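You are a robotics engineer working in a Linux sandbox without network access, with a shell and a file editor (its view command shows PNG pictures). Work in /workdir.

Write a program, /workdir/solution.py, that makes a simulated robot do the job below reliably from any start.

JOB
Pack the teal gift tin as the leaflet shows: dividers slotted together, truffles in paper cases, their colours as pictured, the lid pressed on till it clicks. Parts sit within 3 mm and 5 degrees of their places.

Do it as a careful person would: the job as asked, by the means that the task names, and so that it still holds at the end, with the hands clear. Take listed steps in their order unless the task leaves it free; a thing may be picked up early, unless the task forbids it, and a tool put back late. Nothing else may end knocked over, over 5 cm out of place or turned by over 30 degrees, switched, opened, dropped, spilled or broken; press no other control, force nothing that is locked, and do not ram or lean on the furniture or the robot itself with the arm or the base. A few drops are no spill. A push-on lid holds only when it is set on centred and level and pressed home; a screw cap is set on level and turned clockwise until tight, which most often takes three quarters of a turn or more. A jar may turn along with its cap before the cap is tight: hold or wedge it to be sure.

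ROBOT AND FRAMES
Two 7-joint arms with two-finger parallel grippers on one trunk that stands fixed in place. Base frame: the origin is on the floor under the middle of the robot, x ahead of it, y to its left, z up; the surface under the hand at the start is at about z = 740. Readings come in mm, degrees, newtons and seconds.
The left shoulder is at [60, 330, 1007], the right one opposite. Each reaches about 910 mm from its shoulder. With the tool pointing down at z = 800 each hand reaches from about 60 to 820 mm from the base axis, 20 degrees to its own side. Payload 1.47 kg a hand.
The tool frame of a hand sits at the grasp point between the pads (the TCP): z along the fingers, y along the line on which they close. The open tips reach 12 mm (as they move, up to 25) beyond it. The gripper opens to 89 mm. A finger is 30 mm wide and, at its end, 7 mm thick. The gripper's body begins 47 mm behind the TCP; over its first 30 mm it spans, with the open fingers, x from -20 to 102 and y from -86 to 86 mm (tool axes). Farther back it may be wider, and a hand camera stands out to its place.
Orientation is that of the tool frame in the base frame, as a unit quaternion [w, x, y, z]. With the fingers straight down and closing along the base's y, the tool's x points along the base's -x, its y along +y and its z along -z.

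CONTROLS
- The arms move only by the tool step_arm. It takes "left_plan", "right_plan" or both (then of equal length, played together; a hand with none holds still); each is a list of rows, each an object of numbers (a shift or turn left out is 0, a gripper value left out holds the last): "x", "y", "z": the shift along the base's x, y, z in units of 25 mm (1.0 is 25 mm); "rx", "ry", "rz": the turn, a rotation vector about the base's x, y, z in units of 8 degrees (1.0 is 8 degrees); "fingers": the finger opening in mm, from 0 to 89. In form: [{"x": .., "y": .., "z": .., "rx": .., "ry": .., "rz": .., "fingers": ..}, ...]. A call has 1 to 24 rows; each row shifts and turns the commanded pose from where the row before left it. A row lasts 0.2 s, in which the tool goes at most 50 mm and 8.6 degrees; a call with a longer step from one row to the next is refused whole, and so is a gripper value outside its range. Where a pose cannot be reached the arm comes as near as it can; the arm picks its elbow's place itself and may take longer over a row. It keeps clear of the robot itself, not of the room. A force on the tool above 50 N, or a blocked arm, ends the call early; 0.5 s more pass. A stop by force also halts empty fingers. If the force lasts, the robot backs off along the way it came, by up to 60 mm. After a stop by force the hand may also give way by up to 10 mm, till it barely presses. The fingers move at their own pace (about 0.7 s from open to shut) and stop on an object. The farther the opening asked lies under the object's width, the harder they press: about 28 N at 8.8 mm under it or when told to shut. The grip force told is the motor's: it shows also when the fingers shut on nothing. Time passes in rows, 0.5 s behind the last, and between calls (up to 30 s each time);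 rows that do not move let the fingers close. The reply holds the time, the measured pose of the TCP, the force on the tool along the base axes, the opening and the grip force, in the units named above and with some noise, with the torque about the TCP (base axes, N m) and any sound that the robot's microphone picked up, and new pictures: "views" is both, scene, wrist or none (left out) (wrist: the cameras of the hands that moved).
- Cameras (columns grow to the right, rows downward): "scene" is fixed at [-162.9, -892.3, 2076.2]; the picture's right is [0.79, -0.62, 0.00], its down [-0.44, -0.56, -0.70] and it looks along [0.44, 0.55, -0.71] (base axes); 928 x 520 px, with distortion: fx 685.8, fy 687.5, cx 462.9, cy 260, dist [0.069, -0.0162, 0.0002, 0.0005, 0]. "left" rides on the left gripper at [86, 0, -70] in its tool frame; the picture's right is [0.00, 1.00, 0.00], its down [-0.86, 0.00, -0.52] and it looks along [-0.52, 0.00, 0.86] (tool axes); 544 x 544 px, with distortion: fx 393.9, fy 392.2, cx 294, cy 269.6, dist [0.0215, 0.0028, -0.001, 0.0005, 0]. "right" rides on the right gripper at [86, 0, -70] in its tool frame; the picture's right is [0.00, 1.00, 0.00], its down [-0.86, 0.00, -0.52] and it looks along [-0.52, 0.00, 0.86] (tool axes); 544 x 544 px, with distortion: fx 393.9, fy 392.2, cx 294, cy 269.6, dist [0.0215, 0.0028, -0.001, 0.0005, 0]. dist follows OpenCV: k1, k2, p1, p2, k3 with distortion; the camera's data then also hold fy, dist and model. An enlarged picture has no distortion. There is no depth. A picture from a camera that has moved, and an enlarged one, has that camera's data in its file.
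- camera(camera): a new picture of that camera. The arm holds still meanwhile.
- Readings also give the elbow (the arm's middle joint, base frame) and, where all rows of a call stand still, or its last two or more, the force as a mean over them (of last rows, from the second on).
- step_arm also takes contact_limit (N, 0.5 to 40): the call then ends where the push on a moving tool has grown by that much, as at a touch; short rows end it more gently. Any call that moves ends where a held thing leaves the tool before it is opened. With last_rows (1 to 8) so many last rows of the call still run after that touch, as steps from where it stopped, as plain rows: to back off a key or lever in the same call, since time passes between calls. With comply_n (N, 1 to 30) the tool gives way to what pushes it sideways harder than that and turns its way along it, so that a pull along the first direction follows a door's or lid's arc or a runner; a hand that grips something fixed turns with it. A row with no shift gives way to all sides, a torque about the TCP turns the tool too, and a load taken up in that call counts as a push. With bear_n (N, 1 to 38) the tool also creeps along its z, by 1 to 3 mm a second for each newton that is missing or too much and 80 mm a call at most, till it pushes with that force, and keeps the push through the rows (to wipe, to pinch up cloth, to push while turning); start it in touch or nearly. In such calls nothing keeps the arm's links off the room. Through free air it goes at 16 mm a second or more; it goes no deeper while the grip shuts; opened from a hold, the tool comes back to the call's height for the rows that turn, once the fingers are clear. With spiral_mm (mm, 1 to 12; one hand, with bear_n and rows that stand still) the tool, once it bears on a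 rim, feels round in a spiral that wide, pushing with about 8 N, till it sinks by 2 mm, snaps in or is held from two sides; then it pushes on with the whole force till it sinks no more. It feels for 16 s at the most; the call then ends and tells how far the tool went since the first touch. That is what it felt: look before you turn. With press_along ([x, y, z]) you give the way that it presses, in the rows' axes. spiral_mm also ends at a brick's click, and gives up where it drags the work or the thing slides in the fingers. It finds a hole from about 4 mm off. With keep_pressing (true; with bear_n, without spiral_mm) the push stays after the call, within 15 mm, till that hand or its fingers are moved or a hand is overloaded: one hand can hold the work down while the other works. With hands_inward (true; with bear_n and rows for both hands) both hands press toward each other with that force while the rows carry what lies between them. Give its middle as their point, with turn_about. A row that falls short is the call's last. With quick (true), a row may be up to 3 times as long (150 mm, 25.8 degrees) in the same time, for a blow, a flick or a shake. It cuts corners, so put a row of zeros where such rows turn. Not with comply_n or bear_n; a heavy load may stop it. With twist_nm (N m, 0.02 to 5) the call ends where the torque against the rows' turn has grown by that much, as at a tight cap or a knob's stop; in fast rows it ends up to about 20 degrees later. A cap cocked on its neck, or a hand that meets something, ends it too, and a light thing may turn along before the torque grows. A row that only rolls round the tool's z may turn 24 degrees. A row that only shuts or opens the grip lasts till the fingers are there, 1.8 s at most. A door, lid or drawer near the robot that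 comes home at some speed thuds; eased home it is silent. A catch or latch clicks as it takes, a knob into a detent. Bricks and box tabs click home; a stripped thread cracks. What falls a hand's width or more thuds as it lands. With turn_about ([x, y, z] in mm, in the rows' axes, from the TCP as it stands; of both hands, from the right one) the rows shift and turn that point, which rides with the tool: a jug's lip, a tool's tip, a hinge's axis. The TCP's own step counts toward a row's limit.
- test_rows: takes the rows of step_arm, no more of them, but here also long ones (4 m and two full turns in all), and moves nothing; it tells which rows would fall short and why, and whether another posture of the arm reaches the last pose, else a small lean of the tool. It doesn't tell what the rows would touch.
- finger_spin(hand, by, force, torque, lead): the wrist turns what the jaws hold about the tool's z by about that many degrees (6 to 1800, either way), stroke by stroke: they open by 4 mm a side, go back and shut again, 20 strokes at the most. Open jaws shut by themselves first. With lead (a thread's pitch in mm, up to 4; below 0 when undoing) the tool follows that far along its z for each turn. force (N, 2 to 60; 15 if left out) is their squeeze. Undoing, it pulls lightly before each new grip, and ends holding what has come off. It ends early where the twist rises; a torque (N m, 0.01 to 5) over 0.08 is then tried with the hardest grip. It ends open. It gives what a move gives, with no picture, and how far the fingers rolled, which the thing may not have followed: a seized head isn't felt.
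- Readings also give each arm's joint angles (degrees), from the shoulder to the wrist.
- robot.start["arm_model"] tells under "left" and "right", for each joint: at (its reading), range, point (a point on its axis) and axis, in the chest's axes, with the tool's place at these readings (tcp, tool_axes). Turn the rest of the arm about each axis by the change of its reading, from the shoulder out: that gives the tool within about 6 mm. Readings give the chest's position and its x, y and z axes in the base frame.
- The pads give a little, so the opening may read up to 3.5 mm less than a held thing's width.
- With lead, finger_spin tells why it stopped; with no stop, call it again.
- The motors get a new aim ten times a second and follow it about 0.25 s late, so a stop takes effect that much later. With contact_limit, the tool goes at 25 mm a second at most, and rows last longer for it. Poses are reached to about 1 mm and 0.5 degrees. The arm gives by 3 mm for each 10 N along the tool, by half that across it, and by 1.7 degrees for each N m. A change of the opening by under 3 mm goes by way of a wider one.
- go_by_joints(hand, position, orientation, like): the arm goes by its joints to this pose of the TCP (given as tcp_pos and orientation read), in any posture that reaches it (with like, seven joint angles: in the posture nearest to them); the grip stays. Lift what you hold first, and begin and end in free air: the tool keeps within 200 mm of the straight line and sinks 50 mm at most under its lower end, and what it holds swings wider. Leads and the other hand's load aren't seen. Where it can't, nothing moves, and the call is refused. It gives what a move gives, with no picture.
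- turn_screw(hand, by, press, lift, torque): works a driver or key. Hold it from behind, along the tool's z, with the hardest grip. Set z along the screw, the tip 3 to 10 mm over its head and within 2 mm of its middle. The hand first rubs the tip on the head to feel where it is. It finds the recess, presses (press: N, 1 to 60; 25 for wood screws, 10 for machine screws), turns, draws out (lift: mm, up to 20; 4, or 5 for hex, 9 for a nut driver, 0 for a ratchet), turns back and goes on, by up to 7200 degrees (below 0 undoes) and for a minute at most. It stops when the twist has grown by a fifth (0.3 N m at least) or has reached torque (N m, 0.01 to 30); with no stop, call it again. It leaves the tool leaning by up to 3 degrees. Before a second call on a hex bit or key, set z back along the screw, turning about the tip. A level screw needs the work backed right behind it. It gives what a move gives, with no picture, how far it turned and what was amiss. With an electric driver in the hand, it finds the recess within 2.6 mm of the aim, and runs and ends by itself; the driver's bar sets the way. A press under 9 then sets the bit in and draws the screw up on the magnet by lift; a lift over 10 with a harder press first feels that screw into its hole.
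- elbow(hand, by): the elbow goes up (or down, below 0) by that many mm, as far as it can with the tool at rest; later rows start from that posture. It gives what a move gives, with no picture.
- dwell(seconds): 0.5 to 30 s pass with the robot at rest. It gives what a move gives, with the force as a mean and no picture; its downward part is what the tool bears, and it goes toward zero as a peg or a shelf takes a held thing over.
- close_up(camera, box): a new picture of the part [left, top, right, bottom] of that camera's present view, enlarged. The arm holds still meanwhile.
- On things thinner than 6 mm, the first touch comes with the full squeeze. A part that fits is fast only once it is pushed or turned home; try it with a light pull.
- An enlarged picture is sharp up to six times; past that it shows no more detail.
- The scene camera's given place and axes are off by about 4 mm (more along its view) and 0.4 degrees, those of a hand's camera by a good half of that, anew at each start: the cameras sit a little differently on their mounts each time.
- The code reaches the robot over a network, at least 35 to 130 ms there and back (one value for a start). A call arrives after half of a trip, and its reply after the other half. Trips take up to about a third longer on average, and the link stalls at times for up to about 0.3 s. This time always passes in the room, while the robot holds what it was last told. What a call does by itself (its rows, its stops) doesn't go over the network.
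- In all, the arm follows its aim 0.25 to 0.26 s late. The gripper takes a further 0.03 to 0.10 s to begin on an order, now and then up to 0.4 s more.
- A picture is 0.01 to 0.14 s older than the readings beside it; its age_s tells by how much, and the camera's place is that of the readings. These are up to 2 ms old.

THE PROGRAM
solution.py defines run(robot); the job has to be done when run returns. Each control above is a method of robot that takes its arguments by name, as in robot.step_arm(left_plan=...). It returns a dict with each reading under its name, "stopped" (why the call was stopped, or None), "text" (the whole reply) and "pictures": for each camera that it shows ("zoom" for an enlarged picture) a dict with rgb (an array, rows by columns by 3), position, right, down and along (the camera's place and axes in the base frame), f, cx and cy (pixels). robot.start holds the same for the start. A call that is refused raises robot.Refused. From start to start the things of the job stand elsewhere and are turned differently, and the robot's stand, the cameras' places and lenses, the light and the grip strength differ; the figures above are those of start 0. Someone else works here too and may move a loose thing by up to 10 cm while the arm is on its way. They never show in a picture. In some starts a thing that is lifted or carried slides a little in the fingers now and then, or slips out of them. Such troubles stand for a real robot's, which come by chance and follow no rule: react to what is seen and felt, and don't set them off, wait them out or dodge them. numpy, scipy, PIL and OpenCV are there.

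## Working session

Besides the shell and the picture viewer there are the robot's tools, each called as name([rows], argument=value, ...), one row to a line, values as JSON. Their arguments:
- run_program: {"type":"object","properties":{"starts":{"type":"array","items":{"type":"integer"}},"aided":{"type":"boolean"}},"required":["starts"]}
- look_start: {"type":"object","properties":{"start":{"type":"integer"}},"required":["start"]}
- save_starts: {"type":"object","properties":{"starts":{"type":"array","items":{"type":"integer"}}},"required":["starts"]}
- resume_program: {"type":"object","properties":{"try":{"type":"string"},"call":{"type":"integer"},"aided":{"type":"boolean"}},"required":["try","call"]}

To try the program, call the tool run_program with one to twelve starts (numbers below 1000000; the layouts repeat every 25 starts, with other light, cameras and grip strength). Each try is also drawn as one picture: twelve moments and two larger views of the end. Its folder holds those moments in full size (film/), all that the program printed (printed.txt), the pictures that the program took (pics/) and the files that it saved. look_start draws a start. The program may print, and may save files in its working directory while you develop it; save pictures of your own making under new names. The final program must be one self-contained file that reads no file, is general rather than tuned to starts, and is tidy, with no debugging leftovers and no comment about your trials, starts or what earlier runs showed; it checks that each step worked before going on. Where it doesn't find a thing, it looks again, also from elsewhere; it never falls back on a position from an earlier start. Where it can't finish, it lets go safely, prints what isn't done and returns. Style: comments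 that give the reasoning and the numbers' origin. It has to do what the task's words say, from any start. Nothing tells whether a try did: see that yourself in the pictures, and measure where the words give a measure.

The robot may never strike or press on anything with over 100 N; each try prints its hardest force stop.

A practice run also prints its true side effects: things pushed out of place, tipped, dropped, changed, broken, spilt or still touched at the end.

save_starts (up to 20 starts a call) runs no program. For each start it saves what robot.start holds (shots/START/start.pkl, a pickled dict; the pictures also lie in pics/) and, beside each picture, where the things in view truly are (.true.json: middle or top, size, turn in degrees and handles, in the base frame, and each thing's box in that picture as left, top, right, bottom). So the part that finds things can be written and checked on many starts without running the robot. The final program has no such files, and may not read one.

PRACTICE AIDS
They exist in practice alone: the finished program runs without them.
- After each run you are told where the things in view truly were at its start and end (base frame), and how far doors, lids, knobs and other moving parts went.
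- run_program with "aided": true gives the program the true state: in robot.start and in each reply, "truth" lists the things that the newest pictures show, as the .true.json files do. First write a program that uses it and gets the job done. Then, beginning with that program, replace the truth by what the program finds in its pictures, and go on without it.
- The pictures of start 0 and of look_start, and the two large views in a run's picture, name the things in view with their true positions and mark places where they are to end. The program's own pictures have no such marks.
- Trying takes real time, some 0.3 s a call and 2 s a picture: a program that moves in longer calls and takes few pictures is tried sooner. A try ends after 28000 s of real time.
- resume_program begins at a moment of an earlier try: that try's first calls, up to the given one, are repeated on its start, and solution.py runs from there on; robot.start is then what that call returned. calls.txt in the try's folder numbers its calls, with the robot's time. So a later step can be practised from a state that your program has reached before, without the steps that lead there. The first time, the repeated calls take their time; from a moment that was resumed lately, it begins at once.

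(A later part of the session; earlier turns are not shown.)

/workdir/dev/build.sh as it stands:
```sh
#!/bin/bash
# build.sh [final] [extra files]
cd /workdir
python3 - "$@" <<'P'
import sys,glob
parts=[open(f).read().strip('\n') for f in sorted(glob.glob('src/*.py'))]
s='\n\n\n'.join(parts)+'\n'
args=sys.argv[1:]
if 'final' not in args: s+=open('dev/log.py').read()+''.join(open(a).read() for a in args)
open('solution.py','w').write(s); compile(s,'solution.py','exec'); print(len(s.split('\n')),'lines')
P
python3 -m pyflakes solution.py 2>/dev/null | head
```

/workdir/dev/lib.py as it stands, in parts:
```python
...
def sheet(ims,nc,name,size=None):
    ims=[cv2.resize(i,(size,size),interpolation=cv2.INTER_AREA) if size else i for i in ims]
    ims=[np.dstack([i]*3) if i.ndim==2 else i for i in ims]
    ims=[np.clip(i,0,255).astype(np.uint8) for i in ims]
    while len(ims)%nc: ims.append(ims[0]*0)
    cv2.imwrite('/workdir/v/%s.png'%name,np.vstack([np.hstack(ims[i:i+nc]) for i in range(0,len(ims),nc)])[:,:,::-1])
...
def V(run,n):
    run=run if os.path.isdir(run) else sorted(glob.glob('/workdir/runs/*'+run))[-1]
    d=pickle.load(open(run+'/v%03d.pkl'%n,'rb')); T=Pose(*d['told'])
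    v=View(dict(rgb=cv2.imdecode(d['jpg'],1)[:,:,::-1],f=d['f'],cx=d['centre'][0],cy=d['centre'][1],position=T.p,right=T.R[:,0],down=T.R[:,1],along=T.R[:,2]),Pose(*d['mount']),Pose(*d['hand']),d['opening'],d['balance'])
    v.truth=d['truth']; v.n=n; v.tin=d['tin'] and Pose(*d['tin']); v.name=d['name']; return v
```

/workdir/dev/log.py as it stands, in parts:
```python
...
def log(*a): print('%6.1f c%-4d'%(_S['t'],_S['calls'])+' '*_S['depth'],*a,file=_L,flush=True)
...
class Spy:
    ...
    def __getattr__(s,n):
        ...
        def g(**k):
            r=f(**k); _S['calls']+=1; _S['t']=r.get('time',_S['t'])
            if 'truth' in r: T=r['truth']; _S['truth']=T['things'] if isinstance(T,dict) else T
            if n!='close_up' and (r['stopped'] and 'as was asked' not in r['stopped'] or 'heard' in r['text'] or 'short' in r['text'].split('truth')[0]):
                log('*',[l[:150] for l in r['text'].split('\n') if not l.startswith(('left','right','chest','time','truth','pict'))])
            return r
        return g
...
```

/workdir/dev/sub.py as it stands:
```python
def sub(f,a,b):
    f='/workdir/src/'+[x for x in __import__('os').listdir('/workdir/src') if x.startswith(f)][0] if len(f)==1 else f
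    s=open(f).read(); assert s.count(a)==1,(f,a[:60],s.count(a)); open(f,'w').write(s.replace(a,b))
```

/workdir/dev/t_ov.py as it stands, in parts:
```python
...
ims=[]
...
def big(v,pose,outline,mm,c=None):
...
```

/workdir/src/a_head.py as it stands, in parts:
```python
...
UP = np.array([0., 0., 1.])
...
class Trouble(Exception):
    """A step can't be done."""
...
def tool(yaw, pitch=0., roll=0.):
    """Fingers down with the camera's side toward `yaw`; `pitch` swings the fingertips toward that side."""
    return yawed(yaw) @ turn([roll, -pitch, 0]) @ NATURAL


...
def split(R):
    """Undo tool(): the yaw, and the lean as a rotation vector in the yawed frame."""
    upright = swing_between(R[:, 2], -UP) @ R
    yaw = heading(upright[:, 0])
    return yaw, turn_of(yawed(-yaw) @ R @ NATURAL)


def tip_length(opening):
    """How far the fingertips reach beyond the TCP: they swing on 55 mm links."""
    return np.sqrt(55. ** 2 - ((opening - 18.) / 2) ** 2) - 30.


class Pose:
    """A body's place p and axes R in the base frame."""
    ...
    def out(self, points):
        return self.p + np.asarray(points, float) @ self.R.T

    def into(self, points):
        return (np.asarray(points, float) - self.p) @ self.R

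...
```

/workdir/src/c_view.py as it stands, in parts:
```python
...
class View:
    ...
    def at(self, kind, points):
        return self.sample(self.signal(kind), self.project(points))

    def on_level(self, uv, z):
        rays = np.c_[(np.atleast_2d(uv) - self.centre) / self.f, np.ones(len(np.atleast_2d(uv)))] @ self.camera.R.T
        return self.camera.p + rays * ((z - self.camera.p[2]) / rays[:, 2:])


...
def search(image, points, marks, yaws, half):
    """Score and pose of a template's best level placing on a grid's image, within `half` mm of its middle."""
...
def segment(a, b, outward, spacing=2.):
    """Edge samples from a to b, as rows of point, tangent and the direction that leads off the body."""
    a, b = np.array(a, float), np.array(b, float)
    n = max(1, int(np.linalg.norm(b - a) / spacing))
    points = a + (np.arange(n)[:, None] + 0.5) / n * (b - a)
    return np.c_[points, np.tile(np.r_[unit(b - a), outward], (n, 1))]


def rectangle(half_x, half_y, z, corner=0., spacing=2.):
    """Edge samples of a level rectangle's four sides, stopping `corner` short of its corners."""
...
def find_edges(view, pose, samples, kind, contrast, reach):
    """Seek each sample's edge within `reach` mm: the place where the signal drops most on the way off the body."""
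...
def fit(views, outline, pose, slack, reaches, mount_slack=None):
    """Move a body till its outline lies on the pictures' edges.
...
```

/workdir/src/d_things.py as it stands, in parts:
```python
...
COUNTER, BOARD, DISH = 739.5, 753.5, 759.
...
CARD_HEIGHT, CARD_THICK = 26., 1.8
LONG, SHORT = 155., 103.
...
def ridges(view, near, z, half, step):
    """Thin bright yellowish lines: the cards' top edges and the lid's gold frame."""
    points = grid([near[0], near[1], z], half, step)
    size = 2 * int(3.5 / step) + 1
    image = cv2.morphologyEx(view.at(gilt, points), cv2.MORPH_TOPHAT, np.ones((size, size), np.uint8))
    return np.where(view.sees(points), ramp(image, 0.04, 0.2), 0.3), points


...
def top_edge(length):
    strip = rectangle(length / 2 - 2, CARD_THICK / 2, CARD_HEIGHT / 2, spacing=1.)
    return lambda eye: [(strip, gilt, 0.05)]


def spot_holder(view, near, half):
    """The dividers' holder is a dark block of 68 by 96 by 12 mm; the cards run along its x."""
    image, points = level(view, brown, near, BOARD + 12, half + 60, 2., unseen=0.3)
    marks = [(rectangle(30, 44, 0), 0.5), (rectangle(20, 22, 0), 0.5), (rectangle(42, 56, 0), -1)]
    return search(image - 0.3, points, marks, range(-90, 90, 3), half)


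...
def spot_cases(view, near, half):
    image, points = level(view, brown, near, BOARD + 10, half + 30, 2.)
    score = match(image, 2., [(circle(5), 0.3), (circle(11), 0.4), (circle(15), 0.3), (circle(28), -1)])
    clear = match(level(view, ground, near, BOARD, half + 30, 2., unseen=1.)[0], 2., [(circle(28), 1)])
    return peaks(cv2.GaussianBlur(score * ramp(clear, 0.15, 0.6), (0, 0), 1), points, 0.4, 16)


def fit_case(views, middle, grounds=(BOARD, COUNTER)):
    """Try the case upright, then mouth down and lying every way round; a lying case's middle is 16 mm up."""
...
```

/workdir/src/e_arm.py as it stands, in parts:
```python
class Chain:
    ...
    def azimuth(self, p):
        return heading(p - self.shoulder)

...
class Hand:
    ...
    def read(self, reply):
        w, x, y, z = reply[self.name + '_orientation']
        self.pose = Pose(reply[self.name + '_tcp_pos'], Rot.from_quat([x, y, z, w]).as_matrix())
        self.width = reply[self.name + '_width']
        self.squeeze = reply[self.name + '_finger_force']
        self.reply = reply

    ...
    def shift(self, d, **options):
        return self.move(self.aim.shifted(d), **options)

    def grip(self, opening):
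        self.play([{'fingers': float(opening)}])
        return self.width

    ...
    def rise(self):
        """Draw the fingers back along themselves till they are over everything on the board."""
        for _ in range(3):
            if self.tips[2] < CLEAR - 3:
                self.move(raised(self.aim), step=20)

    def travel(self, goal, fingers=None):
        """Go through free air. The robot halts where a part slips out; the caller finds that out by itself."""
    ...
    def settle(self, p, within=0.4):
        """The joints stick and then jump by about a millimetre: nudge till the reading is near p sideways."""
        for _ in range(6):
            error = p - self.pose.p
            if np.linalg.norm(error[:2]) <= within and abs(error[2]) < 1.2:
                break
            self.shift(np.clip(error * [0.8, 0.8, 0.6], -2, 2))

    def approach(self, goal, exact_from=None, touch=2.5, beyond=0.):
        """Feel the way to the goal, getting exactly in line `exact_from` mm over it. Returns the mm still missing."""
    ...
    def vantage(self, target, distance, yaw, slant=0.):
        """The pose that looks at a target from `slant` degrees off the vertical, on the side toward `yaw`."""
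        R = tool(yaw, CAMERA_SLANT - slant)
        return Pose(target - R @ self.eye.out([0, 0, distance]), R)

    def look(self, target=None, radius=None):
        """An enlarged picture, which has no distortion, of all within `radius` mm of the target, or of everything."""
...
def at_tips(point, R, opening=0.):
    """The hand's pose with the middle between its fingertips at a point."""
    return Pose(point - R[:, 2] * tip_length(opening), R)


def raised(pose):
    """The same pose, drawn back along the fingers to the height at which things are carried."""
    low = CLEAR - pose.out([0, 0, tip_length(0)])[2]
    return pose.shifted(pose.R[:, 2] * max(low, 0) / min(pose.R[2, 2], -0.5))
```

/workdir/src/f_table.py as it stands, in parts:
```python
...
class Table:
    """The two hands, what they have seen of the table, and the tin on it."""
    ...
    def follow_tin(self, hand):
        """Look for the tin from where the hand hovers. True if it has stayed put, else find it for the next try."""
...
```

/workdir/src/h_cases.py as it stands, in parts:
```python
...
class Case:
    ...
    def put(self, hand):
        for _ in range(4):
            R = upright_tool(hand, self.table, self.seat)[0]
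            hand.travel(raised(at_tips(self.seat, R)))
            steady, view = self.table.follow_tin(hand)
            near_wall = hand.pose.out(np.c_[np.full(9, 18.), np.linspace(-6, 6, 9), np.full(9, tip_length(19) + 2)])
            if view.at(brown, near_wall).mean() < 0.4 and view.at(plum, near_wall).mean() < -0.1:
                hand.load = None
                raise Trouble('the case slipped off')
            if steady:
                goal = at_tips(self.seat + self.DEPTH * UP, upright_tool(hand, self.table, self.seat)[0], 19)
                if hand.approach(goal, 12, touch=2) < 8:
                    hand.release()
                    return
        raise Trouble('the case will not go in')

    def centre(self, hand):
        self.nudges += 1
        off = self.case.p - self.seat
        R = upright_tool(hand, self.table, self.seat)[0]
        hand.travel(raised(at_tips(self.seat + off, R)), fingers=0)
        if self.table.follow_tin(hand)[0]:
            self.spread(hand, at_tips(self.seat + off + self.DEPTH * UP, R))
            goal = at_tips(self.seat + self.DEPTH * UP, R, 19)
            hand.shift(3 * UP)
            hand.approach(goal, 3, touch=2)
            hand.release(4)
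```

```bash
cd /workdir && cat > dev/t_x.py <<'E'
exec(open('/workdir/dev/t_ov.py').read().split("if __name__")[0])
for n in (22,29,41,48,67):
    v=V('012_start13',n); p=np.array([707,225,753.5]); sc,h=spot_holder(v,p,30); L=LONG if n==22 else SHORT
    near=h.p+5.5*UP; half=42
    image, points = ridges(v, near, near[2] + CARD_HEIGHT / 2, half + L / 2 + 12, 0.8)
    line = segment([-L / 2, 0, 0], [L / 2, 0, 0], UP, 0.8)
    past = np.vstack([segment([s * (L / 2 + 1), 0, 0], [s * (L / 2 + 10), 0, 0], UP, 0.8) for s in (1, -1)])
    score, pose = search(image, points, [(line, 1), (past, -0.3)], h.yaw + np.arange(-6, 6.1, 0.6), half)
    pose, share = fit([v], top_edge(L), Pose(pose.p - CARD_HEIGHT / 2 * UP, pose.R), [0.5, 2, 0, 0, 0, 2], [1.5, 1])
    (S,k,c),=top_edge(L)(0); P,nn,o,seen,good=find_edges(v,pose,S,k,c,1); o=o*v.camera.into(P)[:,2]/v.f
    print(n,h.p,score,share,good.mean(),[np.median(o[good&(S[:,7]==s)]).round(2) for s in (1,-1)])
    ims.append(cv2.resize(image*255,(300,300)))
for run,n in (('012_start13',74),('012_start4',48),('012_start13',81)):
    v=V(run,n); c=v.on_level(v.centre,763)[0]; 
    t=min([t for t in v.truth if 'case' in t['name']],key=lambda t:np.linalg.norm(t['centre']-v.hand.p))
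    m=spot_cases(v,np.array(t['centre']),20)[0][1]
    p,sh=fit([v],case_outline,Pose(np.r_[m[:2],BOARD],np.eye(3)),[5,5,0,0,0,0],[7,4,2.5]); print(p.p,sh,t['centre']); ims.append(big(v,p,case_outline,28,p.out([0,0,9.5])))
    p,sh=fit_case([v],m); ims.append(big(v,p,case_outline,28,p.out([0,0,9.5]))); print(sh)
sheet(ims,6,'a')
E
rm -f v/a.png; python3 dev/t_x.py
```

```text
22 [707.  227.  765.5] 0.9918653 0.9539473684210527 0.9736842105263158 [np.float64(0.24), np.float64(0.21)]
29 [705.  223.  765.5] 0.9860308 0.57 0.985 [np.float64(0.69), np.float64(0.07)]
41 [705.  227.  765.5] 0.98563254 0.53 0.985 [np.float64(0.69), np.float64(0.06)]
48 [701.  225.  765.5] 0.99073803 0.655 0.995 [np.float64(0.49), np.float64(0.23)]
67 [701.  225.  765.5] 0.99017763 0.95 0.995 [np.float64(0.38), np.float64(0.34)]
[528.23 160.   753.5 ] 0.8382352941176471 [529.0, 160.0, 763.0]
0.8382352941176471
[683.55 358.05 753.5 ] 0.8235294117647058 [684.0, 358.0, 763.0]
0.8235294117647058
[546.7  227.11 753.5 ] 0.8823529411764706 [547.0, 227.0, 763.0]
0.8676470588235294
```

View /workdir/v/a.png

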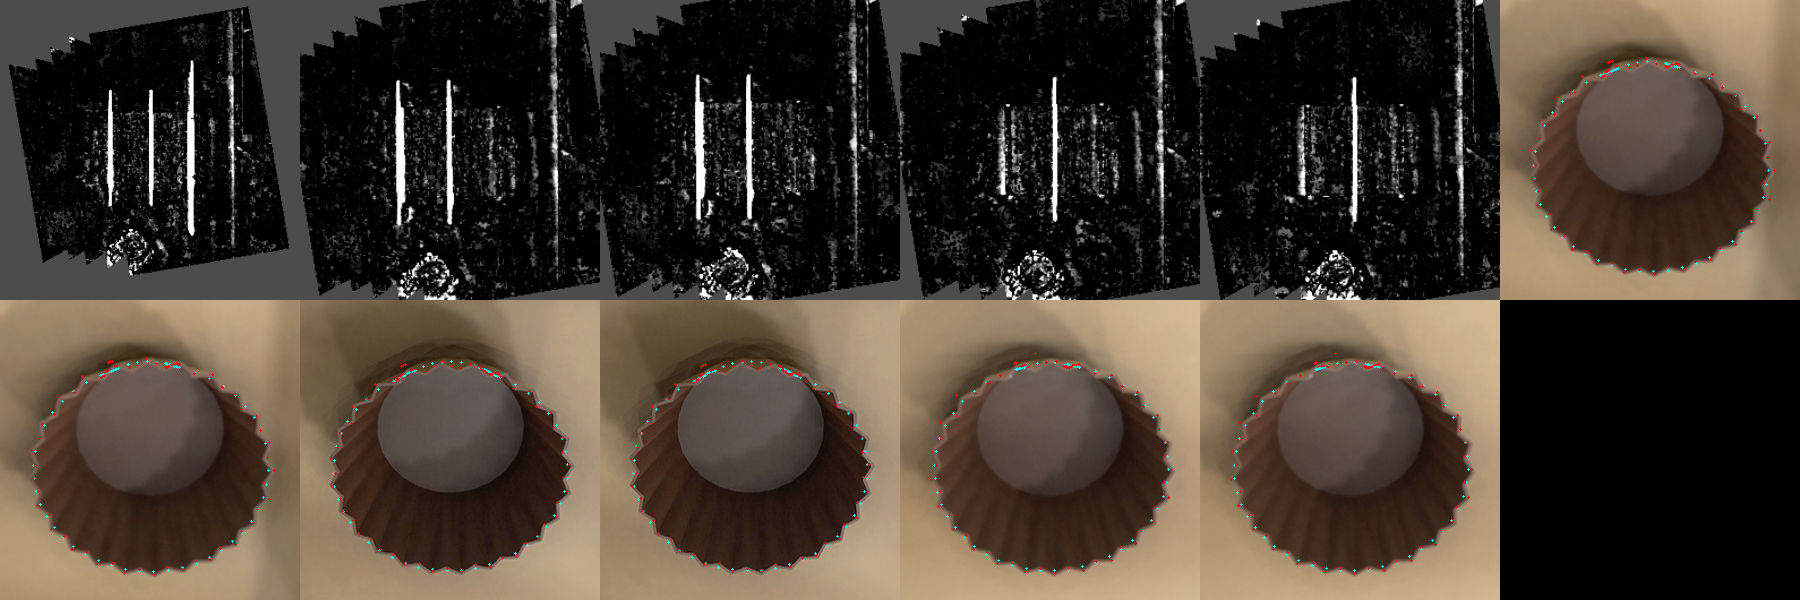

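```bash
cd /workdir && python3 - <<'E'
exec(open('dev/sub.py').read())
sub('d',"strip = rectangle(length / 2 - 2, CARD_THICK / 2, CARD_HEIGHT / 2, spacing=1.)","strip = rectangle(length / 2 - 2, CARD_THICK / 2 + 0.25, CARD_HEIGHT / 2, spacing=1.)     # blur widens it")
sub('d',"[0.5, 2, 0, 0, 0, 2], [1.5, 1])","[0.5, 2, 0, 0, 0, 2], [1.5, 2])")
sub('h',"""            steady, view = self.table.follow_tin(hand)
            near_wall = hand.pose.out(np.c_[np.full(9, 18.), np.linspace(-6, 6, 9), np.full(9, tip_length(19) + 2)])
            if view.at(brown, near_wall).mean() < 0.4 and view.at(plum, near_wall).mean() < -0.1:
                hand.load = None
                raise Trouble('the case slipped off')
            if steady:
""","""            if self.table.follow_tin(hand)[0]:
""")
E
dev/build.sh
```

```text
1561 lines
```

run_program(starts=[9,13,4], aided=true)

```text
start 9: the program ran to its end; ended at 394 s after 270 calls; force stops 0; side effects: none; picture: runs/013_start9/film.png
truly, at the start (base frame, mm): gift tin middle [539.0, 10.0, 776.0], turned -90.0 degrees; long divider middle [745.0, 225.0, 771.0], turned -90.0 degrees; short divider middle [673.0, 225.0, 771.0], turned -90.0 degrees; short divider middle [709.0, 225.0, 771.0], turned -90.0 degrees; paper case middle [552.0, 133.0, 763.0], turned -169.0 degrees; dark truffle middle [664.0, -167.0, 774.0], turned -90.0 degrees; paper case middle [440.0, 94.0, 763.0], turned -71.0 degrees; coconut truffle middle [604.0, -167.0, 774.0], turned -40.0 degrees; paper case middle [533.0, 252.0, 763.0], turned -62.0 degrees; pistachio truffle middle [664.0, -283.0, 774.0], turned 10.0 degrees; paper case middle [454.0, 319.0, 763.0], turned -116.0 degrees; pistachio truffle middle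 [604.0, -225.0, 774.0], turned 60.0 degrees; paper case middle [453.0, 190.0, 763.0], turned -32.0 degrees; coconut truffle middle [604.0, -283.0, 774.0], turned 110.0 degrees; paper case middle [637.0, 360.0, 763.0], turned -4.0 degrees; dark truffle middle [664.0, -225.0, 774.0], turned 160.0 degrees
truly, at the end (base frame, mm): gift tin middle [540.0, 11.0, 776.0], turned -90.0 degrees; long divider middle [540.0, 10.0, 773.0], turned -91.0 degrees; short divider middle [541.0, 36.0, 773.0], turned -1.0 degrees; short divider middle [540.0, -15.0, 773.0], turned -1.0 degrees; paper case middle [566.0, 63.0, 769.0], turned -175.0 degrees; paper case middle [440.0, 94.0, 763.0], turned -71.0 degrees; paper case middle [566.0, 10.0, 769.0], turned -68.0 degrees; pistachio truffle middle [664.0, -283.0, 774.0], turned 10.0 degrees; paper case middle [454.0, 319.0, 763.0], turned -116.0 degrees; paper case middle [512.0, 160.0, 763.0], turned -49.0 degrees; paper case middle [637.0, 360.0, 763.0], turned -4.0 degrees; dark truffle middle [664.0, -225.0, 774.0], turned 160.0 degrees; clear lid middle [699.0, 10.0, 771.0], turned -90.0 degrees; shallow dish middle [634.0, -225.0, 764.0], turned -90.0 degrees
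paper case 1: a case lies tipped in its cell; trying again
paper case 1: a case lies tipped in its cell; trying again
paper case 2: a case lies tipped in its cell; trying again
paper case 2: a case lies tipped in its cell; trying again
paper case 2: a case lies tipped in its cell; trying again
paper case 2: a case lies tipped in its cell; trying again
paper case 2: a case lies tipped in its cell; trying again
paper case 2: a case lies tipped in its cell; trying again
paper case 2: a case lies tipped in its cell; trying again
Stopped: paper case 2 did not work out. Not done: paper case 2, paper case 3, paper case 4, paper case 5, paper case 6, truffle 1 (pistachio), truffle 2 (coconut), truffle 3 (dark), truffle 4 (dark), truffle 5 (coconut), truffle 6 (pistachio), the lid
t=394 calls=270 pics=60

start 13: the program ran to its end; ended at 487 s after 348 calls; force stops 0; side effects: none; picture: runs/013_start13/film.png
truly, at the start (base frame, mm): gift tin middle [519.0, 53.0, 776.0], turned -2.0 degrees; long divider middle [745.0, 225.0, 771.0], turned -90.0 degrees; short divider middle [673.0, 225.0, 771.0], turned -90.0 degrees; short divider middle [709.0, 225.0, 771.0], turned -90.0 degrees; paper case middle [529.0, 160.0, 763.0], turned -90.0 degrees; dark truffle middle [664.0, -167.0, 774.0], turned -90.0 degrees; paper case middle [596.0, 365.0, 763.0], turned 42.0 degrees; coconut truffle middle [604.0, -167.0, 774.0], turned -40.0 degrees; paper case middle [436.0, 191.0, 763.0], turned -129.0 degrees; pistachio truffle middle [664.0, -283.0, 774.0], turned 10.0 degrees; paper case middle [690.0, 321.0, 763.0], turned 113.0 degrees; pistachio truffle middle [604.0, -225.0, 774.0], turned 60.0 degrees; paper case middle [547.0, 227.0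, 763.0], turned 59.0 degrees; coconut truffle middle [604.0, -283.0, 774.0], turned 110.0 degrees; paper case middle [456.0, 356.0, 763.0], turned -78.0 degrees; dark truffle middle [664.0, -225.0, 774.0], turned 160.0 degrees
truly, at the end (base frame, mm): gift tin middle [517.0, 53.0, 776.0], turned -3.0 degrees; long divider middle [518.0, 52.0, 773.0], turned -3.0 degrees; short divider middle [491.0, 53.0, 773.0], turned -93.0 degrees; short divider middle [543.0, 51.0, 773.0], turned -93.0 degrees; paper case middle [569.0, 76.0, 769.0], turned -89.0 degrees; dark truffle middle [664.0, -167.0, 774.0], turned -90.0 degrees; paper case middle [596.0, 365.0, 763.0], turned 42.0 degrees; coconut truffle middle [604.0, -167.0, 774.0], turned -40.0 degrees; paper case middle [466.0, 81.0, 769.0], turned -130.0 degrees; pistachio truffle middle [664.0, -283.0, 774.0], turned 10.0 degrees; paper case middle [518.0, 79.0, 769.0], turned 105.0 degrees; pistachio truffle middle [604.0, -225.0, 774.0], turned 60.0 degrees; paper case middle [547.0, 227.0, 763.0], turned 59.0 degrees; coconut truffle middle [604.0, -283.0, 774.0], turned 110.0 degrees; paper case middle [456.0, 356.0, 763.0], turned -78.0 degrees; dark truffle middle [664.0, -225.0, 774.0], turned 160.0 degrees
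paper case 1: a case lies tipped in its cell; trying again
paper case 1: a case lies tipped in its cell; trying again
paper case 3: a case lies tipped in its cell; trying again
paper case 3: a case lies tipped in its cell; trying again
paper case 3: a case lies tipped in its cell; trying again
paper case 3: a case lies tipped in its cell; trying again
paper case 3: a case lies tipped in its cell; trying again
paper case 3: a case lies tipped in its cell; trying again
paper case 3: a case lies tipped in its cell; trying again
paper case 3: a case lies tipped in its cell; trying again
Stopped: paper case 3 did not work out. Not done: paper case 3, paper case 4, paper case 5, paper case 6, truffle 1 (pistachio), truffle 2 (coconut), truffle 3 (dark), truffle 4 (dark), truffle 5 (coconut), truffle 6 (pistachio), the lid
t=487 calls=348 pics=70

start 4: the program ran to its end; ended at 955 s after 688 calls; force stops 0; side effects: none; picture: runs/013_start4/film.png
truly, at the start (base frame, mm): gift tin middle [503.0, 9.0, 776.0], turned -65.0 degrees; long divider middle [745.0, 225.0, 771.0], turned -90.0 degrees; short divider middle [673.0, 225.0, 771.0], turned -90.0 degrees; short divider middle [709.0, 225.0, 771.0], turned -90.0 degrees; paper case middle [568.0, 152.0, 763.0], turned 164.0 degrees; dark truffle middle [664.0, -167.0, 774.0], turned -90.0 degrees; paper case middle [601.0, 254.0, 763.0], turned -159.0 degrees; coconut truffle middle [604.0, -167.0, 774.0], turned -40.0 degrees; paper case middle [529.0, 326.0, 763.0], turned -27.0 degrees; pistachio truffle middle [664.0, -283.0, 774.0], turned 10.0 degrees; paper case middle [684.0, 358.0, 763.0], turned 89.0 degrees; pistachio truffle middle [604.0, -225.0, 774.0], turned 60.0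 degrees; paper case middle [616.0, 387.0, 763.0], turned 125.0 degrees; coconut truffle middle [604.0, -283.0, 774.0], turned 110.0 degrees; paper case middle [455.0, 239.0, 763.0], turned -39.0 degrees; dark truffle middle [664.0, -225.0, 774.0], turned 160.0 degrees
truly, at the end (base frame, mm): gift tin middle [503.0, 9.0, 776.0], turned -65.0 degrees; long divider middle [503.0, 9.0, 773.0], turned 115.0 degrees; short divider middle [491.0, 32.0, 773.0], turned 25.0 degrees; short divider middle [513.0, -15.0, 773.0], turned 25.0 degrees; paper case middle [504.0, 66.0, 769.0], turned 79.0 degrees; dark truffle middle [664.0, -167.0, 774.0], turned -90.0 degrees; paper case middle [549.0, -26.0, 769.0], turned -118.0 degrees; coconut truffle middle [604.0, -167.0, 774.0], turned -40.0 degrees; paper case middle [524.0, 327.0, 763.0], turned -13.0 degrees; pistachio truffle middle [664.0, -283.0, 774.0], turned 10.0 degrees; paper case middle [682.0, 359.0, 763.0], turned 97.0 degrees; pistachio truffle middle [604.0, -225.0, 774.0], turned 60.0 degrees; paper case middle [526.0, 20.0, 769.0], turned 40.0 degrees; coconut truffle middle [604.0, -283.0, 774.0], turned 110.0 degrees; paper case middle [471.0, 317.0, 763.0], turned -47.0 degrees; dark truffle middle [664.0, -225.0, 774.0], turned 160.0 degrees
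paper case 3: a case lies tipped in its cell; trying again
paper case 3: the case will not go in; trying again
paper case 3: the case will not go in; trying again
paper case 3: the case will not go in; trying again
paper case 3: the case will not go in; trying again
paper case 3: the case will not go in; trying again
paper case 3: the case will not go in; trying again
paper case 3: the case will not go in; trying again
Stopped: paper case 3 did not work out. Not done: paper case 3, paper case 4, paper case 5, paper case 6, truffle 1 (pistachio), truffle 2 (coconut), truffle 3 (dark), truffle 4 (dark), truffle 5 (coconut), truffle 6 (pistachio), the lid
t=955 calls=688 pics=127
```

```bash
cd /workdir && for r in 9 4; do echo == $r; sed -n '/take paper case 1/,$p' runs/013_start$r/log.txt | grep -vE "inspect|take ->|^.{14}= (put|grip)" | cut -c1-150 | head -44; done
```

```text
== 9
 292.2 c179  > take paper case 1
 295.0 c181   = fit_case (v043) (<552.0,133.3,753.5 y-0.0 t0.0> 0.90) TRUE paper case [552.0, 133.0, 763.0] y-169.0 t0
 302.9 c187   = approach left <552.0,133.3,790.8 y-0.7 t0.0> 9.00 -> -0.26 err [-0.2 -0.3]
 306.4 c190  > put paper case 1 left
 307.4 c192   = follow_tin  left -> (True v044) <539.9,10.9,753.5 y-90.9 t0.1> TRUE paper case [568.0, 63.0, 831.0] y-169.0 t1
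 313.4 c196   = approach left <566.8,62.7,797.6 y-0.9 t0.0> 12 -> -0.37 err [-0.   0.1]
 319.0 c201  = fit_case (v045) (<564.5,71.9,775.3 y-89.9 t35.7> 0.72) TRUE paper case [566.0, 63.0, 769.0] y-175.0 t0
 319.0 c201  = done paper case 1 v045 -> False [-2.6  8.9]
 320.3 c203  = fit_case (v046) (<569.9,70.8,776.3 y-131.6 t38.3> 0.68) TRUE paper case [566.0, 63.0, 769.0] y-175.0 t0
 320.3 c203  = done paper case 1 v046 -> False [2.7 7.9]
 321.6 c205  = fit_case (v047) (<566.5,63.4,759.6 y-0.0 t0.0> 0.73) TRUE paper case [566.0, 63.0, 769.0] y-175.0 t0
 321.6 c205  = done paper case 1 v047 -> True [-0.7  0.3]
 322.9 c207  = done paper case 2 v048 -> False None
 322.9 c207  > take paper case 2
 325.3 c209   = fit_case (v049) (<453.0,190.3,753.5 y0.0 t0.0> 0.94) TRUE paper case [453.0, 190.0, 763.0] y-32.0 t0
 335.7 c218   = approach left <453.0,190.3,790.8 y-0.7 t0.0> 9.00 -> 0.14 err [-0.4  0.1]
 339.1 c221  > put paper case 2 left
 341.9 c224   = follow_tin  left -> (True v050) <540.4,10.8,753.5 y-90.8 t0.1> TRUE gift tin [540.0, 11.0, 776.0] y-90.0 t0
 348.7 c229   = approach left <566.6,10.4,797.5 y-0.8 t0.0> 12 -> -0.23 err [-0.2 -0.4]
 354.1 c234  = done paper case 2 v051 -> False None
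 354.1 c234  > take paper case 2
 356.7 c236   = fit_case (v052) (<533.1,252.6,753.5 y0.0 t0.0> 0.96) TRUE paper case [533.0, 252.0, 763.0] y-62.0 t0
 366.3 c244   = approach left <533.1,252.6,790.8 y-0.7 t0.0> 9.00 -> -0.06 err [-0.5 -0.1]
 369.6 c247  > put paper case 2 left
 371.6 c249   = follow_tin  left -> (True v053) <540.2,10.8,753.5 y-90.9 t0.1> TRUE paper case [566.0, 11.0, 832.0] y-62.0 t1
 375.8 c251   = approach left <566.4,10.4,797.5 y-0.9 t0.0> 12 -> 0.47 err [-0.1  0.1]
 382.1 c256  = fit_case (v054) (<569.3,2.9,771.9 y134.1 t27.3> 0.75) TRUE paper case [566.0, 10.0, 769.0] y-68.0 t0
 382.1 c256  = done paper case 2 v054 -> False [ 2.7 -7.8]
 383.4 c258  = fit_case (v055) (<569.0,17.7,771.7 y-134.2 t26.3> 0.69) TRUE paper case [566.0, 10.0, 769.0] y-68.0 t0
 383.4 c258  = done paper case 2 v055 -> False [2.4 7. ]
 384.7 c260  = fit_case (v056) (<567.2,2.0,774.1 y90.2 t28.3> 0.75) TRUE paper case [566.0, 10.0, 769.0] y-68.0 t0
 384.7 c260  = done paper case 2 v056 -> False [ 0.5 -8.8]
 386.0 c262  = fit_case (v057) (<570.5,3.2,771.0 y134.4 t29.7> 0.71) TRUE paper case [566.0, 10.0, 769.0] y-68.0 t0
 386.0 c262  = done paper case 2 v057 -> False [ 3.8 -7.6]
 387.3 c264  = fit_case (v058) (<566.6,2.9,772.0 y90.3 t25.4> 0.79) TRUE paper case [566.0, 10.0, 769.0] y-68.0 t0
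 387.3 c264  = done paper case 2 v058 -> False [-0.  -7.8]
 388.6 c266  = fit_case (v059) (<569.2,3.2,772.1 y134.2 t28.1> 0.82) TRUE paper case [566.0, 10.0, 769.0] y-68.0 t0
 388.6 c266  = done paper case 2 v059 -> False [ 2.5 -7.6]
 389.7 c268  = fit_case (v060) (<567.4,2.3,772.7 y90.3 t26.9> 0.79) TRUE paper case [566.0, 10.0, 769.0] y-68.0 t0
 389.7 c268  = done paper case 2 v060 -> False [ 0.7 -8.3]
== 4
 351.1 c239  > take paper case 1
 354.8 c241   = fit_case (v049) (<554.3,146.8,759.3 y4.5 t55.9> 0.97) TRUE paper case [568.0, 152.0, 763.0] y164.0 t0
 357.1 c243   = fit_case (v049 v050) (<568.0,152.0,753.5 y-0.0 t0.0> 0.79) TRUE paper case [568.0, 152.0, 763.0] y164.0 t0
 366.4 c249   = approach left <568.0,152.0,790.8 y24.9 t0.0> 9.00 -> 0.24 err [-0.6  0.2]
 370.7 c253  > put paper case 1 left
 373.5 c255   = follow_tin  left -> (True v051) <502.8,8.0,753.5 y-65.0 t0.1> TRUE paper case [504.0, 66.0, 834.0] y72.0 t1
 380.5 c260   = approach left <504.6,66.4,797.4 y-65.0 t0.0> 12 -> 0.04 err [ 0.9 -0.6]
 386.6 c265  = fit_case (v052) (<505.4,65.8,759.4 y0.0 t0.0> 0.85) TRUE paper case [506.0, 66.0, 769.0] y78.0 t0
 386.6 c265  = done paper case 1 v052 -> False [ 1.1 -1.1]
 386.6 c265  > centre paper case 1 left
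 389.0 c267   = follow_tin  left -> (True v053) <502.7,8.3,753.5 y-65.0 t0.1> TRUE paper case [506.0, 66.0, 769.0] y78.0 t0
 394.1 c270   = approach left <505.5,65.6,796.6 y-65.1 t0.0> 9.00 -> -0.22 err [ 0.4 -0.4]
 402.5 c280   = approach left <504.4,66.7,797.4 y-65.1 t0.0> 3 -> -0.06 err [-0.3 -0.6]
 408.9 c285  = fit_case (v054) (<503.5,65.9,759.4 y-0.0 t0.0> 0.83) TRUE paper case [504.0, 66.0, 769.0] y79.0 t0
 408.9 c285  = done paper case 1 v054 -> True [-0.7 -0.6]
 409.9 c287  = done paper case 2 v055 -> False None
 409.9 c287  > take paper case 2
 413.0 c289   = fit_case (v056) (<454.9,238.8,753.5 y-0.0 t0.0> 0.94) TRUE paper case [455.0, 239.0, 763.0] y-39.0 t0
 423.6 c298   = approach left <454.9,238.8,790.8 y25.0 t0.0> 9.00 -> 0.04 err [-0.2  0. ]
 426.8 c301  > put paper case 2 left
 429.7 c303   = follow_tin  left -> (True v057) <502.8,8.0,753.5 y-65.1 t0.1> TRUE gift tin [503.0, 9.0, 776.0] y-65.0 t0
 435.8 c307   = approach left <526.5,19.0,797.5 y-65.1 t0.0> 12 -> -0.89 err [ 1.3 -0.6]
 441.2 c312  = done paper case 2 v058 -> False None
 441.2 c312  > take paper case 2
 444.2 c314   = fit_case (v059) (<615.6,387.4,753.5 y-0.0 t0.0> 0.93) TRUE paper case [616.0, 387.0, 763.0] y125.0 t0
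 453.8 c322   = approach left <615.6,387.4,790.8 y25.0 t0.0> 9.00 -> -2.16 err [-0.6  0.4]
 457.5 c325  > put paper case 2 left
 460.4 c327   = follow_tin  left -> (True v060) <502.5,8.7,753.5 y-65.0 t0.1> TRUE paper case [527.0, 18.0, 835.0] y33.0 t1
 469.0 c334   = approach left <526.2,19.8,797.5 y-65.0 t0.0> 12 -> 0.11 err [-0.7  0.5]
 475.1 c339  = fit_case (v061) (<525.8,19.7,759.5 y-0.0 t0.0> 0.75) TRUE paper case [526.0, 20.0, 769.0] y40.0 t0
 475.1 c339  = done paper case 2 v061 -> True [-0.6  0.5]
 476.3 c341  = done paper case 3 v062 -> False None
 476.3 c341  > take paper case 3
 479.3 c343   = fit_case (v063) (<601.2,254.0,753.5 y0.0 t0.0> 0.93) TRUE paper case [601.0, 254.0, 763.0] y-159.0 t0
 486.2 c348   = approach left <601.2,254.0,790.8 y24.9 t0.0> 9.00 -> 0.84 err [0.4 0.7]
 490.2 c352  > put paper case 3 left
 493.2 c354   = follow_tin  left -> (True v064) <502.5,8.1,753.5 y-65.0 t0.1> TRUE paper case [546.0, -28.0, 833.0] y110.0 t1
 501.6 c360   = approach left <548.4,-28.1,797.6 y-65.0 t0.0> 12 -> -0.13 err [-0.9 -0.4]
 508.0 c365  = fit_case (v065) (<551.6,-19.7,767.2 y-90.5 t45.4> 0.53) TRUE paper case [551.0, -24.0, 769.0] y-120.0 t180
 508.0 c365  = done paper case 3 v065 -> False [3.2 8.4]
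 509.2 c367  = done paper case 3 v066 -> False None
 509.2 c367  > take paper case 3
 512.4 c369   = fit_case (v067) (<684.1,358.0,753.5 y-0.0 t0.0> 0.94) TRUE paper case [684.0, 358.0, 763.0] y89.0 t0
 521.8 c377   = approach left <684.1,358.0,790.8 y24.9 t0.0> 9.00 -> 0.04 err [ 0.9 -0.6]
```

```bash
cd /workdir && cat > dev/x_case.py <<'E'

def _run(robot):
    table=Table(robot); h=table.left; o=table.right
    h.travel(h.vantage(np.array([560,260,BOARD]),430,0)); v=h.look()
    cs=[np.array(t['centre']) for t in _S['truth'] if 'case' in t['name'] and t['tilt']<5 and t['centre'][2]>762]
    c=min(cs,key=lambda c:np.linalg.norm(c-[520,230,763]))
    def truth(p):
        v=h.look(h.tips,50); t=min([t for t in _S['truth'] if 'case' in t['name']],key=lambda t:np.linalg.norm(t['centre']-p)); return np.array(t['centre']),t['tilt'],v.n
    o.travel(o.vantage(c+8*UP,200,o.chain.azimuth(c),68))
    for rep in range(2):
      for depth,spread,rel in ((13,19,4),(13,19,0),(13,12,0),(15,12,0),(15,15,0),(15,19,0),(16,15,0),(14,10,0)):
        g=at_tips(np.r_[c[:2],BOARD+depth],tool(0))
        h.travel(raised(g),fingers=0); h.approach(g,9,touch=2); h.settle(g.p); e=h.pose.p-g.p
        h.grip(spread); 
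        if rep==0: o.look(c+8*UP,35)
        h.shift(10*UP,step=5); h.rise(); h.shift([0,80,0]); h.shift([0,-80,0]); a,ta,n=truth(h.tips); a=a-h.tips
        h.approach(g,9,touch=2); e2=h.pose.p-g.p; h.grip(rel)
        if rep==0: o.look(c+8*UP,35)
        h.shift(20*UP,step=10); h.rise(); b,tb,n=truth(c)
        log('RES',depth,spread,rel,'zerr %.1f %.1f'%(e[2],e2[2]),'held',a.round(0),ta,'after',(b-g.p-[0,0,763-g.p[2]]).round(0),tb,n)
        c=b
        if tb>5 or b[2]>766: return
E
dev/build.sh dev/x_case.py
```

```text
1583 lines
```

run_program(starts=[9,4], aided=true)

```text
start 9: the program ran to its end; ended at 15 s after 7 calls; force stops 0; side effects: none; picture: runs/014_start9/film.png
truly, at the start (base frame, mm): gift tin middle [539.0, 10.0, 776.0], turned -90.0 degrees; long divider middle [745.0, 225.0, 771.0], turned -90.0 degrees; short divider middle [673.0, 225.0, 771.0], turned -90.0 degrees; short divider middle [709.0, 225.0, 771.0], turned -90.0 degrees; paper case middle [552.0, 133.0, 763.0], turned -169.0 degrees; dark truffle middle [664.0, -167.0, 774.0], turned -90.0 degrees; paper case middle [440.0, 94.0, 763.0], turned -71.0 degrees; coconut truffle middle [604.0, -167.0, 774.0], turned -40.0 degrees; paper case middle [533.0, 252.0, 763.0], turned -62.0 degrees; pistachio truffle middle [664.0, -283.0, 774.0], turned 10.0 degrees; paper case middle [454.0, 319.0, 763.0], turned -116.0 degrees; pistachio truffle middle [604.0, -225.0, 774.0], turned 60.0 degrees; paper case middle [453.0, 190.0, 763.0], turned -32.0 degrees; coconut truffle middle [604.0, -283.0, 774.0], turned 110.0 degrees; paper case middle [637.0, 360.0, 763.0], turned -4.0 degrees; dark truffle middle [664.0, -225.0, 774.0], turned 160.0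 degrees
truly, at the end (base frame, mm): gift tin middle [539.0, 10.0, 776.0], turned -90.0 degrees; long divider middle [745.0, 225.0, 771.0], turned -90.0 degrees; short divider middle [673.0, 225.0, 771.0], turned -90.0 degrees; short divider middle [709.0, 225.0, 771.0], turned -90.0 degrees; paper case middle [552.0, 133.0, 763.0], turned -169.0 degrees; dark truffle middle [664.0, -167.0, 774.0], turned -90.0 degrees; paper case middle [440.0, 94.0, 763.0], turned -71.0 degrees; coconut truffle middle [604.0, -167.0, 774.0], turned -40.0 degrees; paper case middle [533.0, 252.0, 763.0], turned -62.0 degrees; pistachio truffle middle [664.0, -283.0, 774.0], turned 10.0 degrees; paper case middle [454.0, 319.0, 763.0], turned -116.0 degrees; pistachio truffle middle [604.0, -225.0, 774.0], turned 60.0 degrees; paper case middle [453.0, 190.0, 763.0], turned -32.0 degrees; coconut truffle middle [604.0, -283.0, 774.0], turned 110.0 degrees; paper case middle [637.0, 360.0, 763.0], turned -4.0 degrees; dark truffle middle [664.0, -225.0, 774.0], turned 160.0 degrees
Traceback (most recent call last):
  File "solution.py", line 1558, in run
    try: _run(Spy(robot))
         ~~~~^^^^^^^^^^^^
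  File "solution.py", line 1569, in _run
    o.travel(o.vantage(c+8*UP,200,o.chain.azimuth(c),68))
    ~~~~~~~~^^^^^^^^^^^^^^^^^^^^^^^^^^^^^^^^^^^^^^^^^^^^^
  File "solution.py", line 704, in travel
    raise Trouble(f'the {self.name} hand did not get to {goal.p.round()}')
<run_path>.Trouble: the right hand did not get to [580. 311. 841.]

t=15 calls=7 pics=1

start 4: the program ran to its end; ended at 15 s after 7 calls; force stops 0; side effects: none; picture: runs/014_start4/film.png
truly, at the start (base frame, mm): gift tin middle [503.0, 9.0, 776.0], turned -65.0 degrees; long divider middle [745.0, 225.0, 771.0], turned -90.0 degrees; short divider middle [673.0, 225.0, 771.0], turned -90.0 degrees; short divider middle [709.0, 225.0, 771.0], turned -90.0 degrees; paper case middle [568.0, 152.0, 763.0], turned 164.0 degrees; dark truffle middle [664.0, -167.0, 774.0], turned -90.0 degrees; paper case middle [601.0, 254.0, 763.0], turned -159.0 degrees; coconut truffle middle [604.0, -167.0, 774.0], turned -40.0 degrees; paper case middle [529.0, 326.0, 763.0], turned -27.0 degrees; pistachio truffle middle [664.0, -283.0, 774.0], turned 10.0 degrees; paper case middle [684.0, 358.0, 763.0], turned 89.0 degrees; pistachio truffle middle [604.0, -225.0, 774.0], turned 60.0 degrees; paper case middle [616.0, 387.0, 763.0], turned 125.0 degrees; coconut truffle middle [604.0, -283.0, 774.0], turned 110.0 degrees; paper case middle [455.0, 239.0, 763.0], turned -39.0 degrees; dark truffle middle [664.0, -225.0, 774.0], turned 160.0 degrees
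truly, at the end (base frame, mm): gift tin middle [503.0, 9.0, 776.0], turned -65.0 degrees; long divider middle [745.0, 225.0, 771.0], turned -90.0 degrees; short divider middle [673.0, 225.0, 771.0], turned -90.0 degrees; short divider middle [709.0, 225.0, 771.0], turned -90.0 degrees; paper case middle [568.0, 152.0, 763.0], turned 164.0 degrees; dark truffle middle [664.0, -167.0, 774.0], turned -90.0 degrees; paper case middle [601.0, 254.0, 763.0], turned -159.0 degrees; coconut truffle middle [604.0, -167.0, 774.0], turned -40.0 degrees; paper case middle [529.0, 326.0, 763.0], turned -27.0 degrees; pistachio truffle middle [664.0, -283.0, 774.0], turned 10.0 degrees; paper case middle [684.0, 358.0, 763.0], turned 89.0 degrees; pistachio truffle middle [604.0, -225.0, 774.0], turned 60.0 degrees; paper case middle [616.0, 387.0, 763.0], turned 125.0 degrees; coconut truffle middle [604.0, -283.0, 774.0], turned 110.0 degrees; paper case middle [455.0, 239.0, 763.0], turned -39.0 degrees; dark truffle middle [664.0, -225.0, 774.0], turned 160.0 degrees
Traceback (most recent call last):
  File "solution.py", line 1558, in run
    try: _run(Spy(robot))
         ~~~~^^^^^^^^^^^^
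  File "solution.py", line 1569, in _run
    o.travel(o.vantage(c+8*UP,200,o.chain.azimuth(c),68))
    ~~~~~~~~^^^^^^^^^^^^^^^^^^^^^^^^^^^^^^^^^^^^^^^^^^^^^
  File "solution.py", line 704, in travel
    raise Trouble(f'the {self.name} hand did not get to {goal.p.round()}')
<run_path>.Trouble: the right hand did not get to [498. 300. 842.]

t=15 calls=7 pics=1
```

```bash
cd /workdir && grep -hE "RES|\*|Error" runs/014_start*/log.txt | cut -c1-170
```

```text
  13.3 c5    * []
  14.1 c6    * []
  14.9 c7    * []
    o.travel(o.vantage(c+8*UP,200,o.chain.azimuth(c),68))
  13.1 c5    * []
  13.9 c6    * []
  14.9 c7    * []
    o.travel(o.vantage(c+8*UP,200,o.chain.azimuth(c),68))
```

```bash
cd /workdir && sed -i '/o.travel(o.vantage/d; s/if rep==0: o.look(c+8\*UP,35)/if rep==0: h.look(h.tips,35)/' dev/x_case.py && python3 - <<'E'
exec(open('dev/sub.py').read())
sub('dev/log.py',"""log('*',[l[:150] for l in r['text'].split('\\n') if not l.startswith(('left','right','chest','time','truth','pict'))])""",
"""log('*',r['stopped'],[l[:200] for l in r['text'].split('\\n') if ('heard' in l or 'short' in l) and not l.startswith('truth') and 'divider' not in l])""")
E
dev/build.sh dev/x_case.py
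```

```text
1582 lines
```

run_program(starts=[9,4], aided=true)

```text
start 9: the program ran to its end; ended at 267 s after 258 calls; force stops 0; side effects: tin case2 is still touched; picture: runs/015_start9/film.png
truly, at the start (base frame, mm): gift tin middle [539.0, 10.0, 776.0], turned -90.0 degrees; long divider middle [745.0, 225.0, 771.0], turned -90.0 degrees; short divider middle [673.0, 225.0, 771.0], turned -90.0 degrees; short divider middle [709.0, 225.0, 771.0], turned -90.0 degrees; paper case middle [552.0, 133.0, 763.0], turned -169.0 degrees; dark truffle middle [664.0, -167.0, 774.0], turned -90.0 degrees; paper case middle [440.0, 94.0, 763.0], turned -71.0 degrees; coconut truffle middle [604.0, -167.0, 774.0], turned -40.0 degrees; paper case middle [533.0, 252.0, 763.0], turned -62.0 degrees; pistachio truffle middle [664.0, -283.0, 774.0], turned 10.0 degrees; paper case middle [454.0, 319.0, 763.0], turned -116.0 degrees; pistachio truffle middle [604.0, -225.0, 774.0], turned 60.0 degrees; paper case middle [453.0, 190.0, 763.0], turned -32.0 degrees; coconut truffle middle [604.0, -283.0, 774.0], turned 110.0 degrees; paper case middle [637.0, 360.0, 763.0], turned -4.0 degrees; dark truffle middle [664.0, -225.0, 774.0], turned 160.0 degrees
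truly, at the end (base frame, mm): gift tin middle [539.0, 10.0, 776.0], turned -90.0 degrees; long divider middle [745.0, 225.0, 771.0], turned -90.0 degrees; short divider middle [673.0, 225.0, 771.0], turned -90.0 degrees; short divider middle [709.0, 225.0, 771.0], turned -90.0 degrees; paper case middle [552.0, 133.0, 763.0], turned -169.0 degrees; paper case middle [440.0, 94.0, 763.0], turned -71.0 degrees; paper case middle [532.0, 248.0, 831.0], turned -72.0 degrees; pistachio truffle middle [664.0, -283.0, 774.0], turned 10.0 degrees; paper case middle [454.0, 319.0, 763.0], turned -116.0 degrees; paper case middle [453.0, 190.0, 763.0], turned -32.0 degrees; paper case middle [637.0, 360.0, 763.0], turned -4.0 degrees; dark truffle middle [664.0, -225.0, 774.0], turned 160.0 degrees; clear lid middle [699.0, 10.0, 771.0], turned -90.0 degrees; card holder middle [709.0, 225.0, 760.0], turned -90.0 degrees; beech pastry board middle [614.0, 10.0, 747.0], turned -90.0 degrees; shallow dish middle [634.0, -225.0, 764.0], turned -90.0 degrees
t=267 calls=258 pics=35

start 4: the program ran to its end; ended at 365 s after 346 calls; force stops 0; side effects: tin case5 is still touched; picture: runs/015_start4/film.png
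truly, at the start (base frame, mm): gift tin middle [503.0, 9.0, 776.0], turned -65.0 degrees; long divider middle [745.0, 225.0, 771.0], turned -90.0 degrees; short divider middle [673.0, 225.0, 771.0], turned -90.0 degrees; short divider middle [709.0, 225.0, 771.0], turned -90.0 degrees; paper case middle [568.0, 152.0, 763.0], turned 164.0 degrees; dark truffle middle [664.0, -167.0, 774.0], turned -90.0 degrees; paper case middle [601.0, 254.0, 763.0], turned -159.0 degrees; coconut truffle middle [604.0, -167.0, 774.0], turned -40.0 degrees; paper case middle [529.0, 326.0, 763.0], turned -27.0 degrees; pistachio truffle middle [664.0, -283.0, 774.0], turned 10.0 degrees; paper case middle [684.0, 358.0, 763.0], turned 89.0 degrees; pistachio truffle middle [604.0, -225.0, 774.0], turned 60.0 degrees; paper case middle [616.0, 387.0, 763.0], turned 125.0 degrees; coconut truffle middle [604.0, -283.0, 774.0], turned 110.0 degrees; paper case middle [455.0, 239.0, 763.0], turned -39.0 degrees; dark truffle middle [664.0, -225.0, 774.0], turned 160.0 degrees
truly, at the end (base frame, mm): gift tin middle [503.0, 9.0, 776.0], turned -65.0 degrees; long divider middle [745.0, 225.0, 771.0], turned -90.0 degrees; short divider middle [673.0, 225.0, 771.0], turned -90.0 degrees; short divider middle [709.0, 225.0, 771.0], turned -90.0 degrees; paper case middle [565.0, 237.0, 763.0], turned 165.0 degrees; dark truffle middle [664.0, -167.0, 774.0], turned -90.0 degrees; paper case middle [605.0, 257.0, 763.0], turned -163.0 degrees; coconut truffle middle [604.0, -167.0, 774.0], turned -40.0 degrees; paper case middle [529.0, 326.0, 763.0], turned -27.0 degrees; pistachio truffle middle [664.0, -283.0, 774.0], turned 10.0 degrees; paper case middle [684.0, 358.0,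 763.0], turned 89.0 degrees; pistachio truffle middle [604.0, -225.0, 774.0], turned 60.0 degrees; paper case middle [616.0, 387.0, 763.0], turned 125.0 degrees; coconut truffle middle [604.0, -283.0, 774.0], turned 110.0 degrees; paper case middle [562.0, 156.0, 835.0], turned -36.0 degrees; dark truffle middle [664.0, -225.0, 774.0], turned 160.0 degrees
t=364 calls=346 pics=41
```

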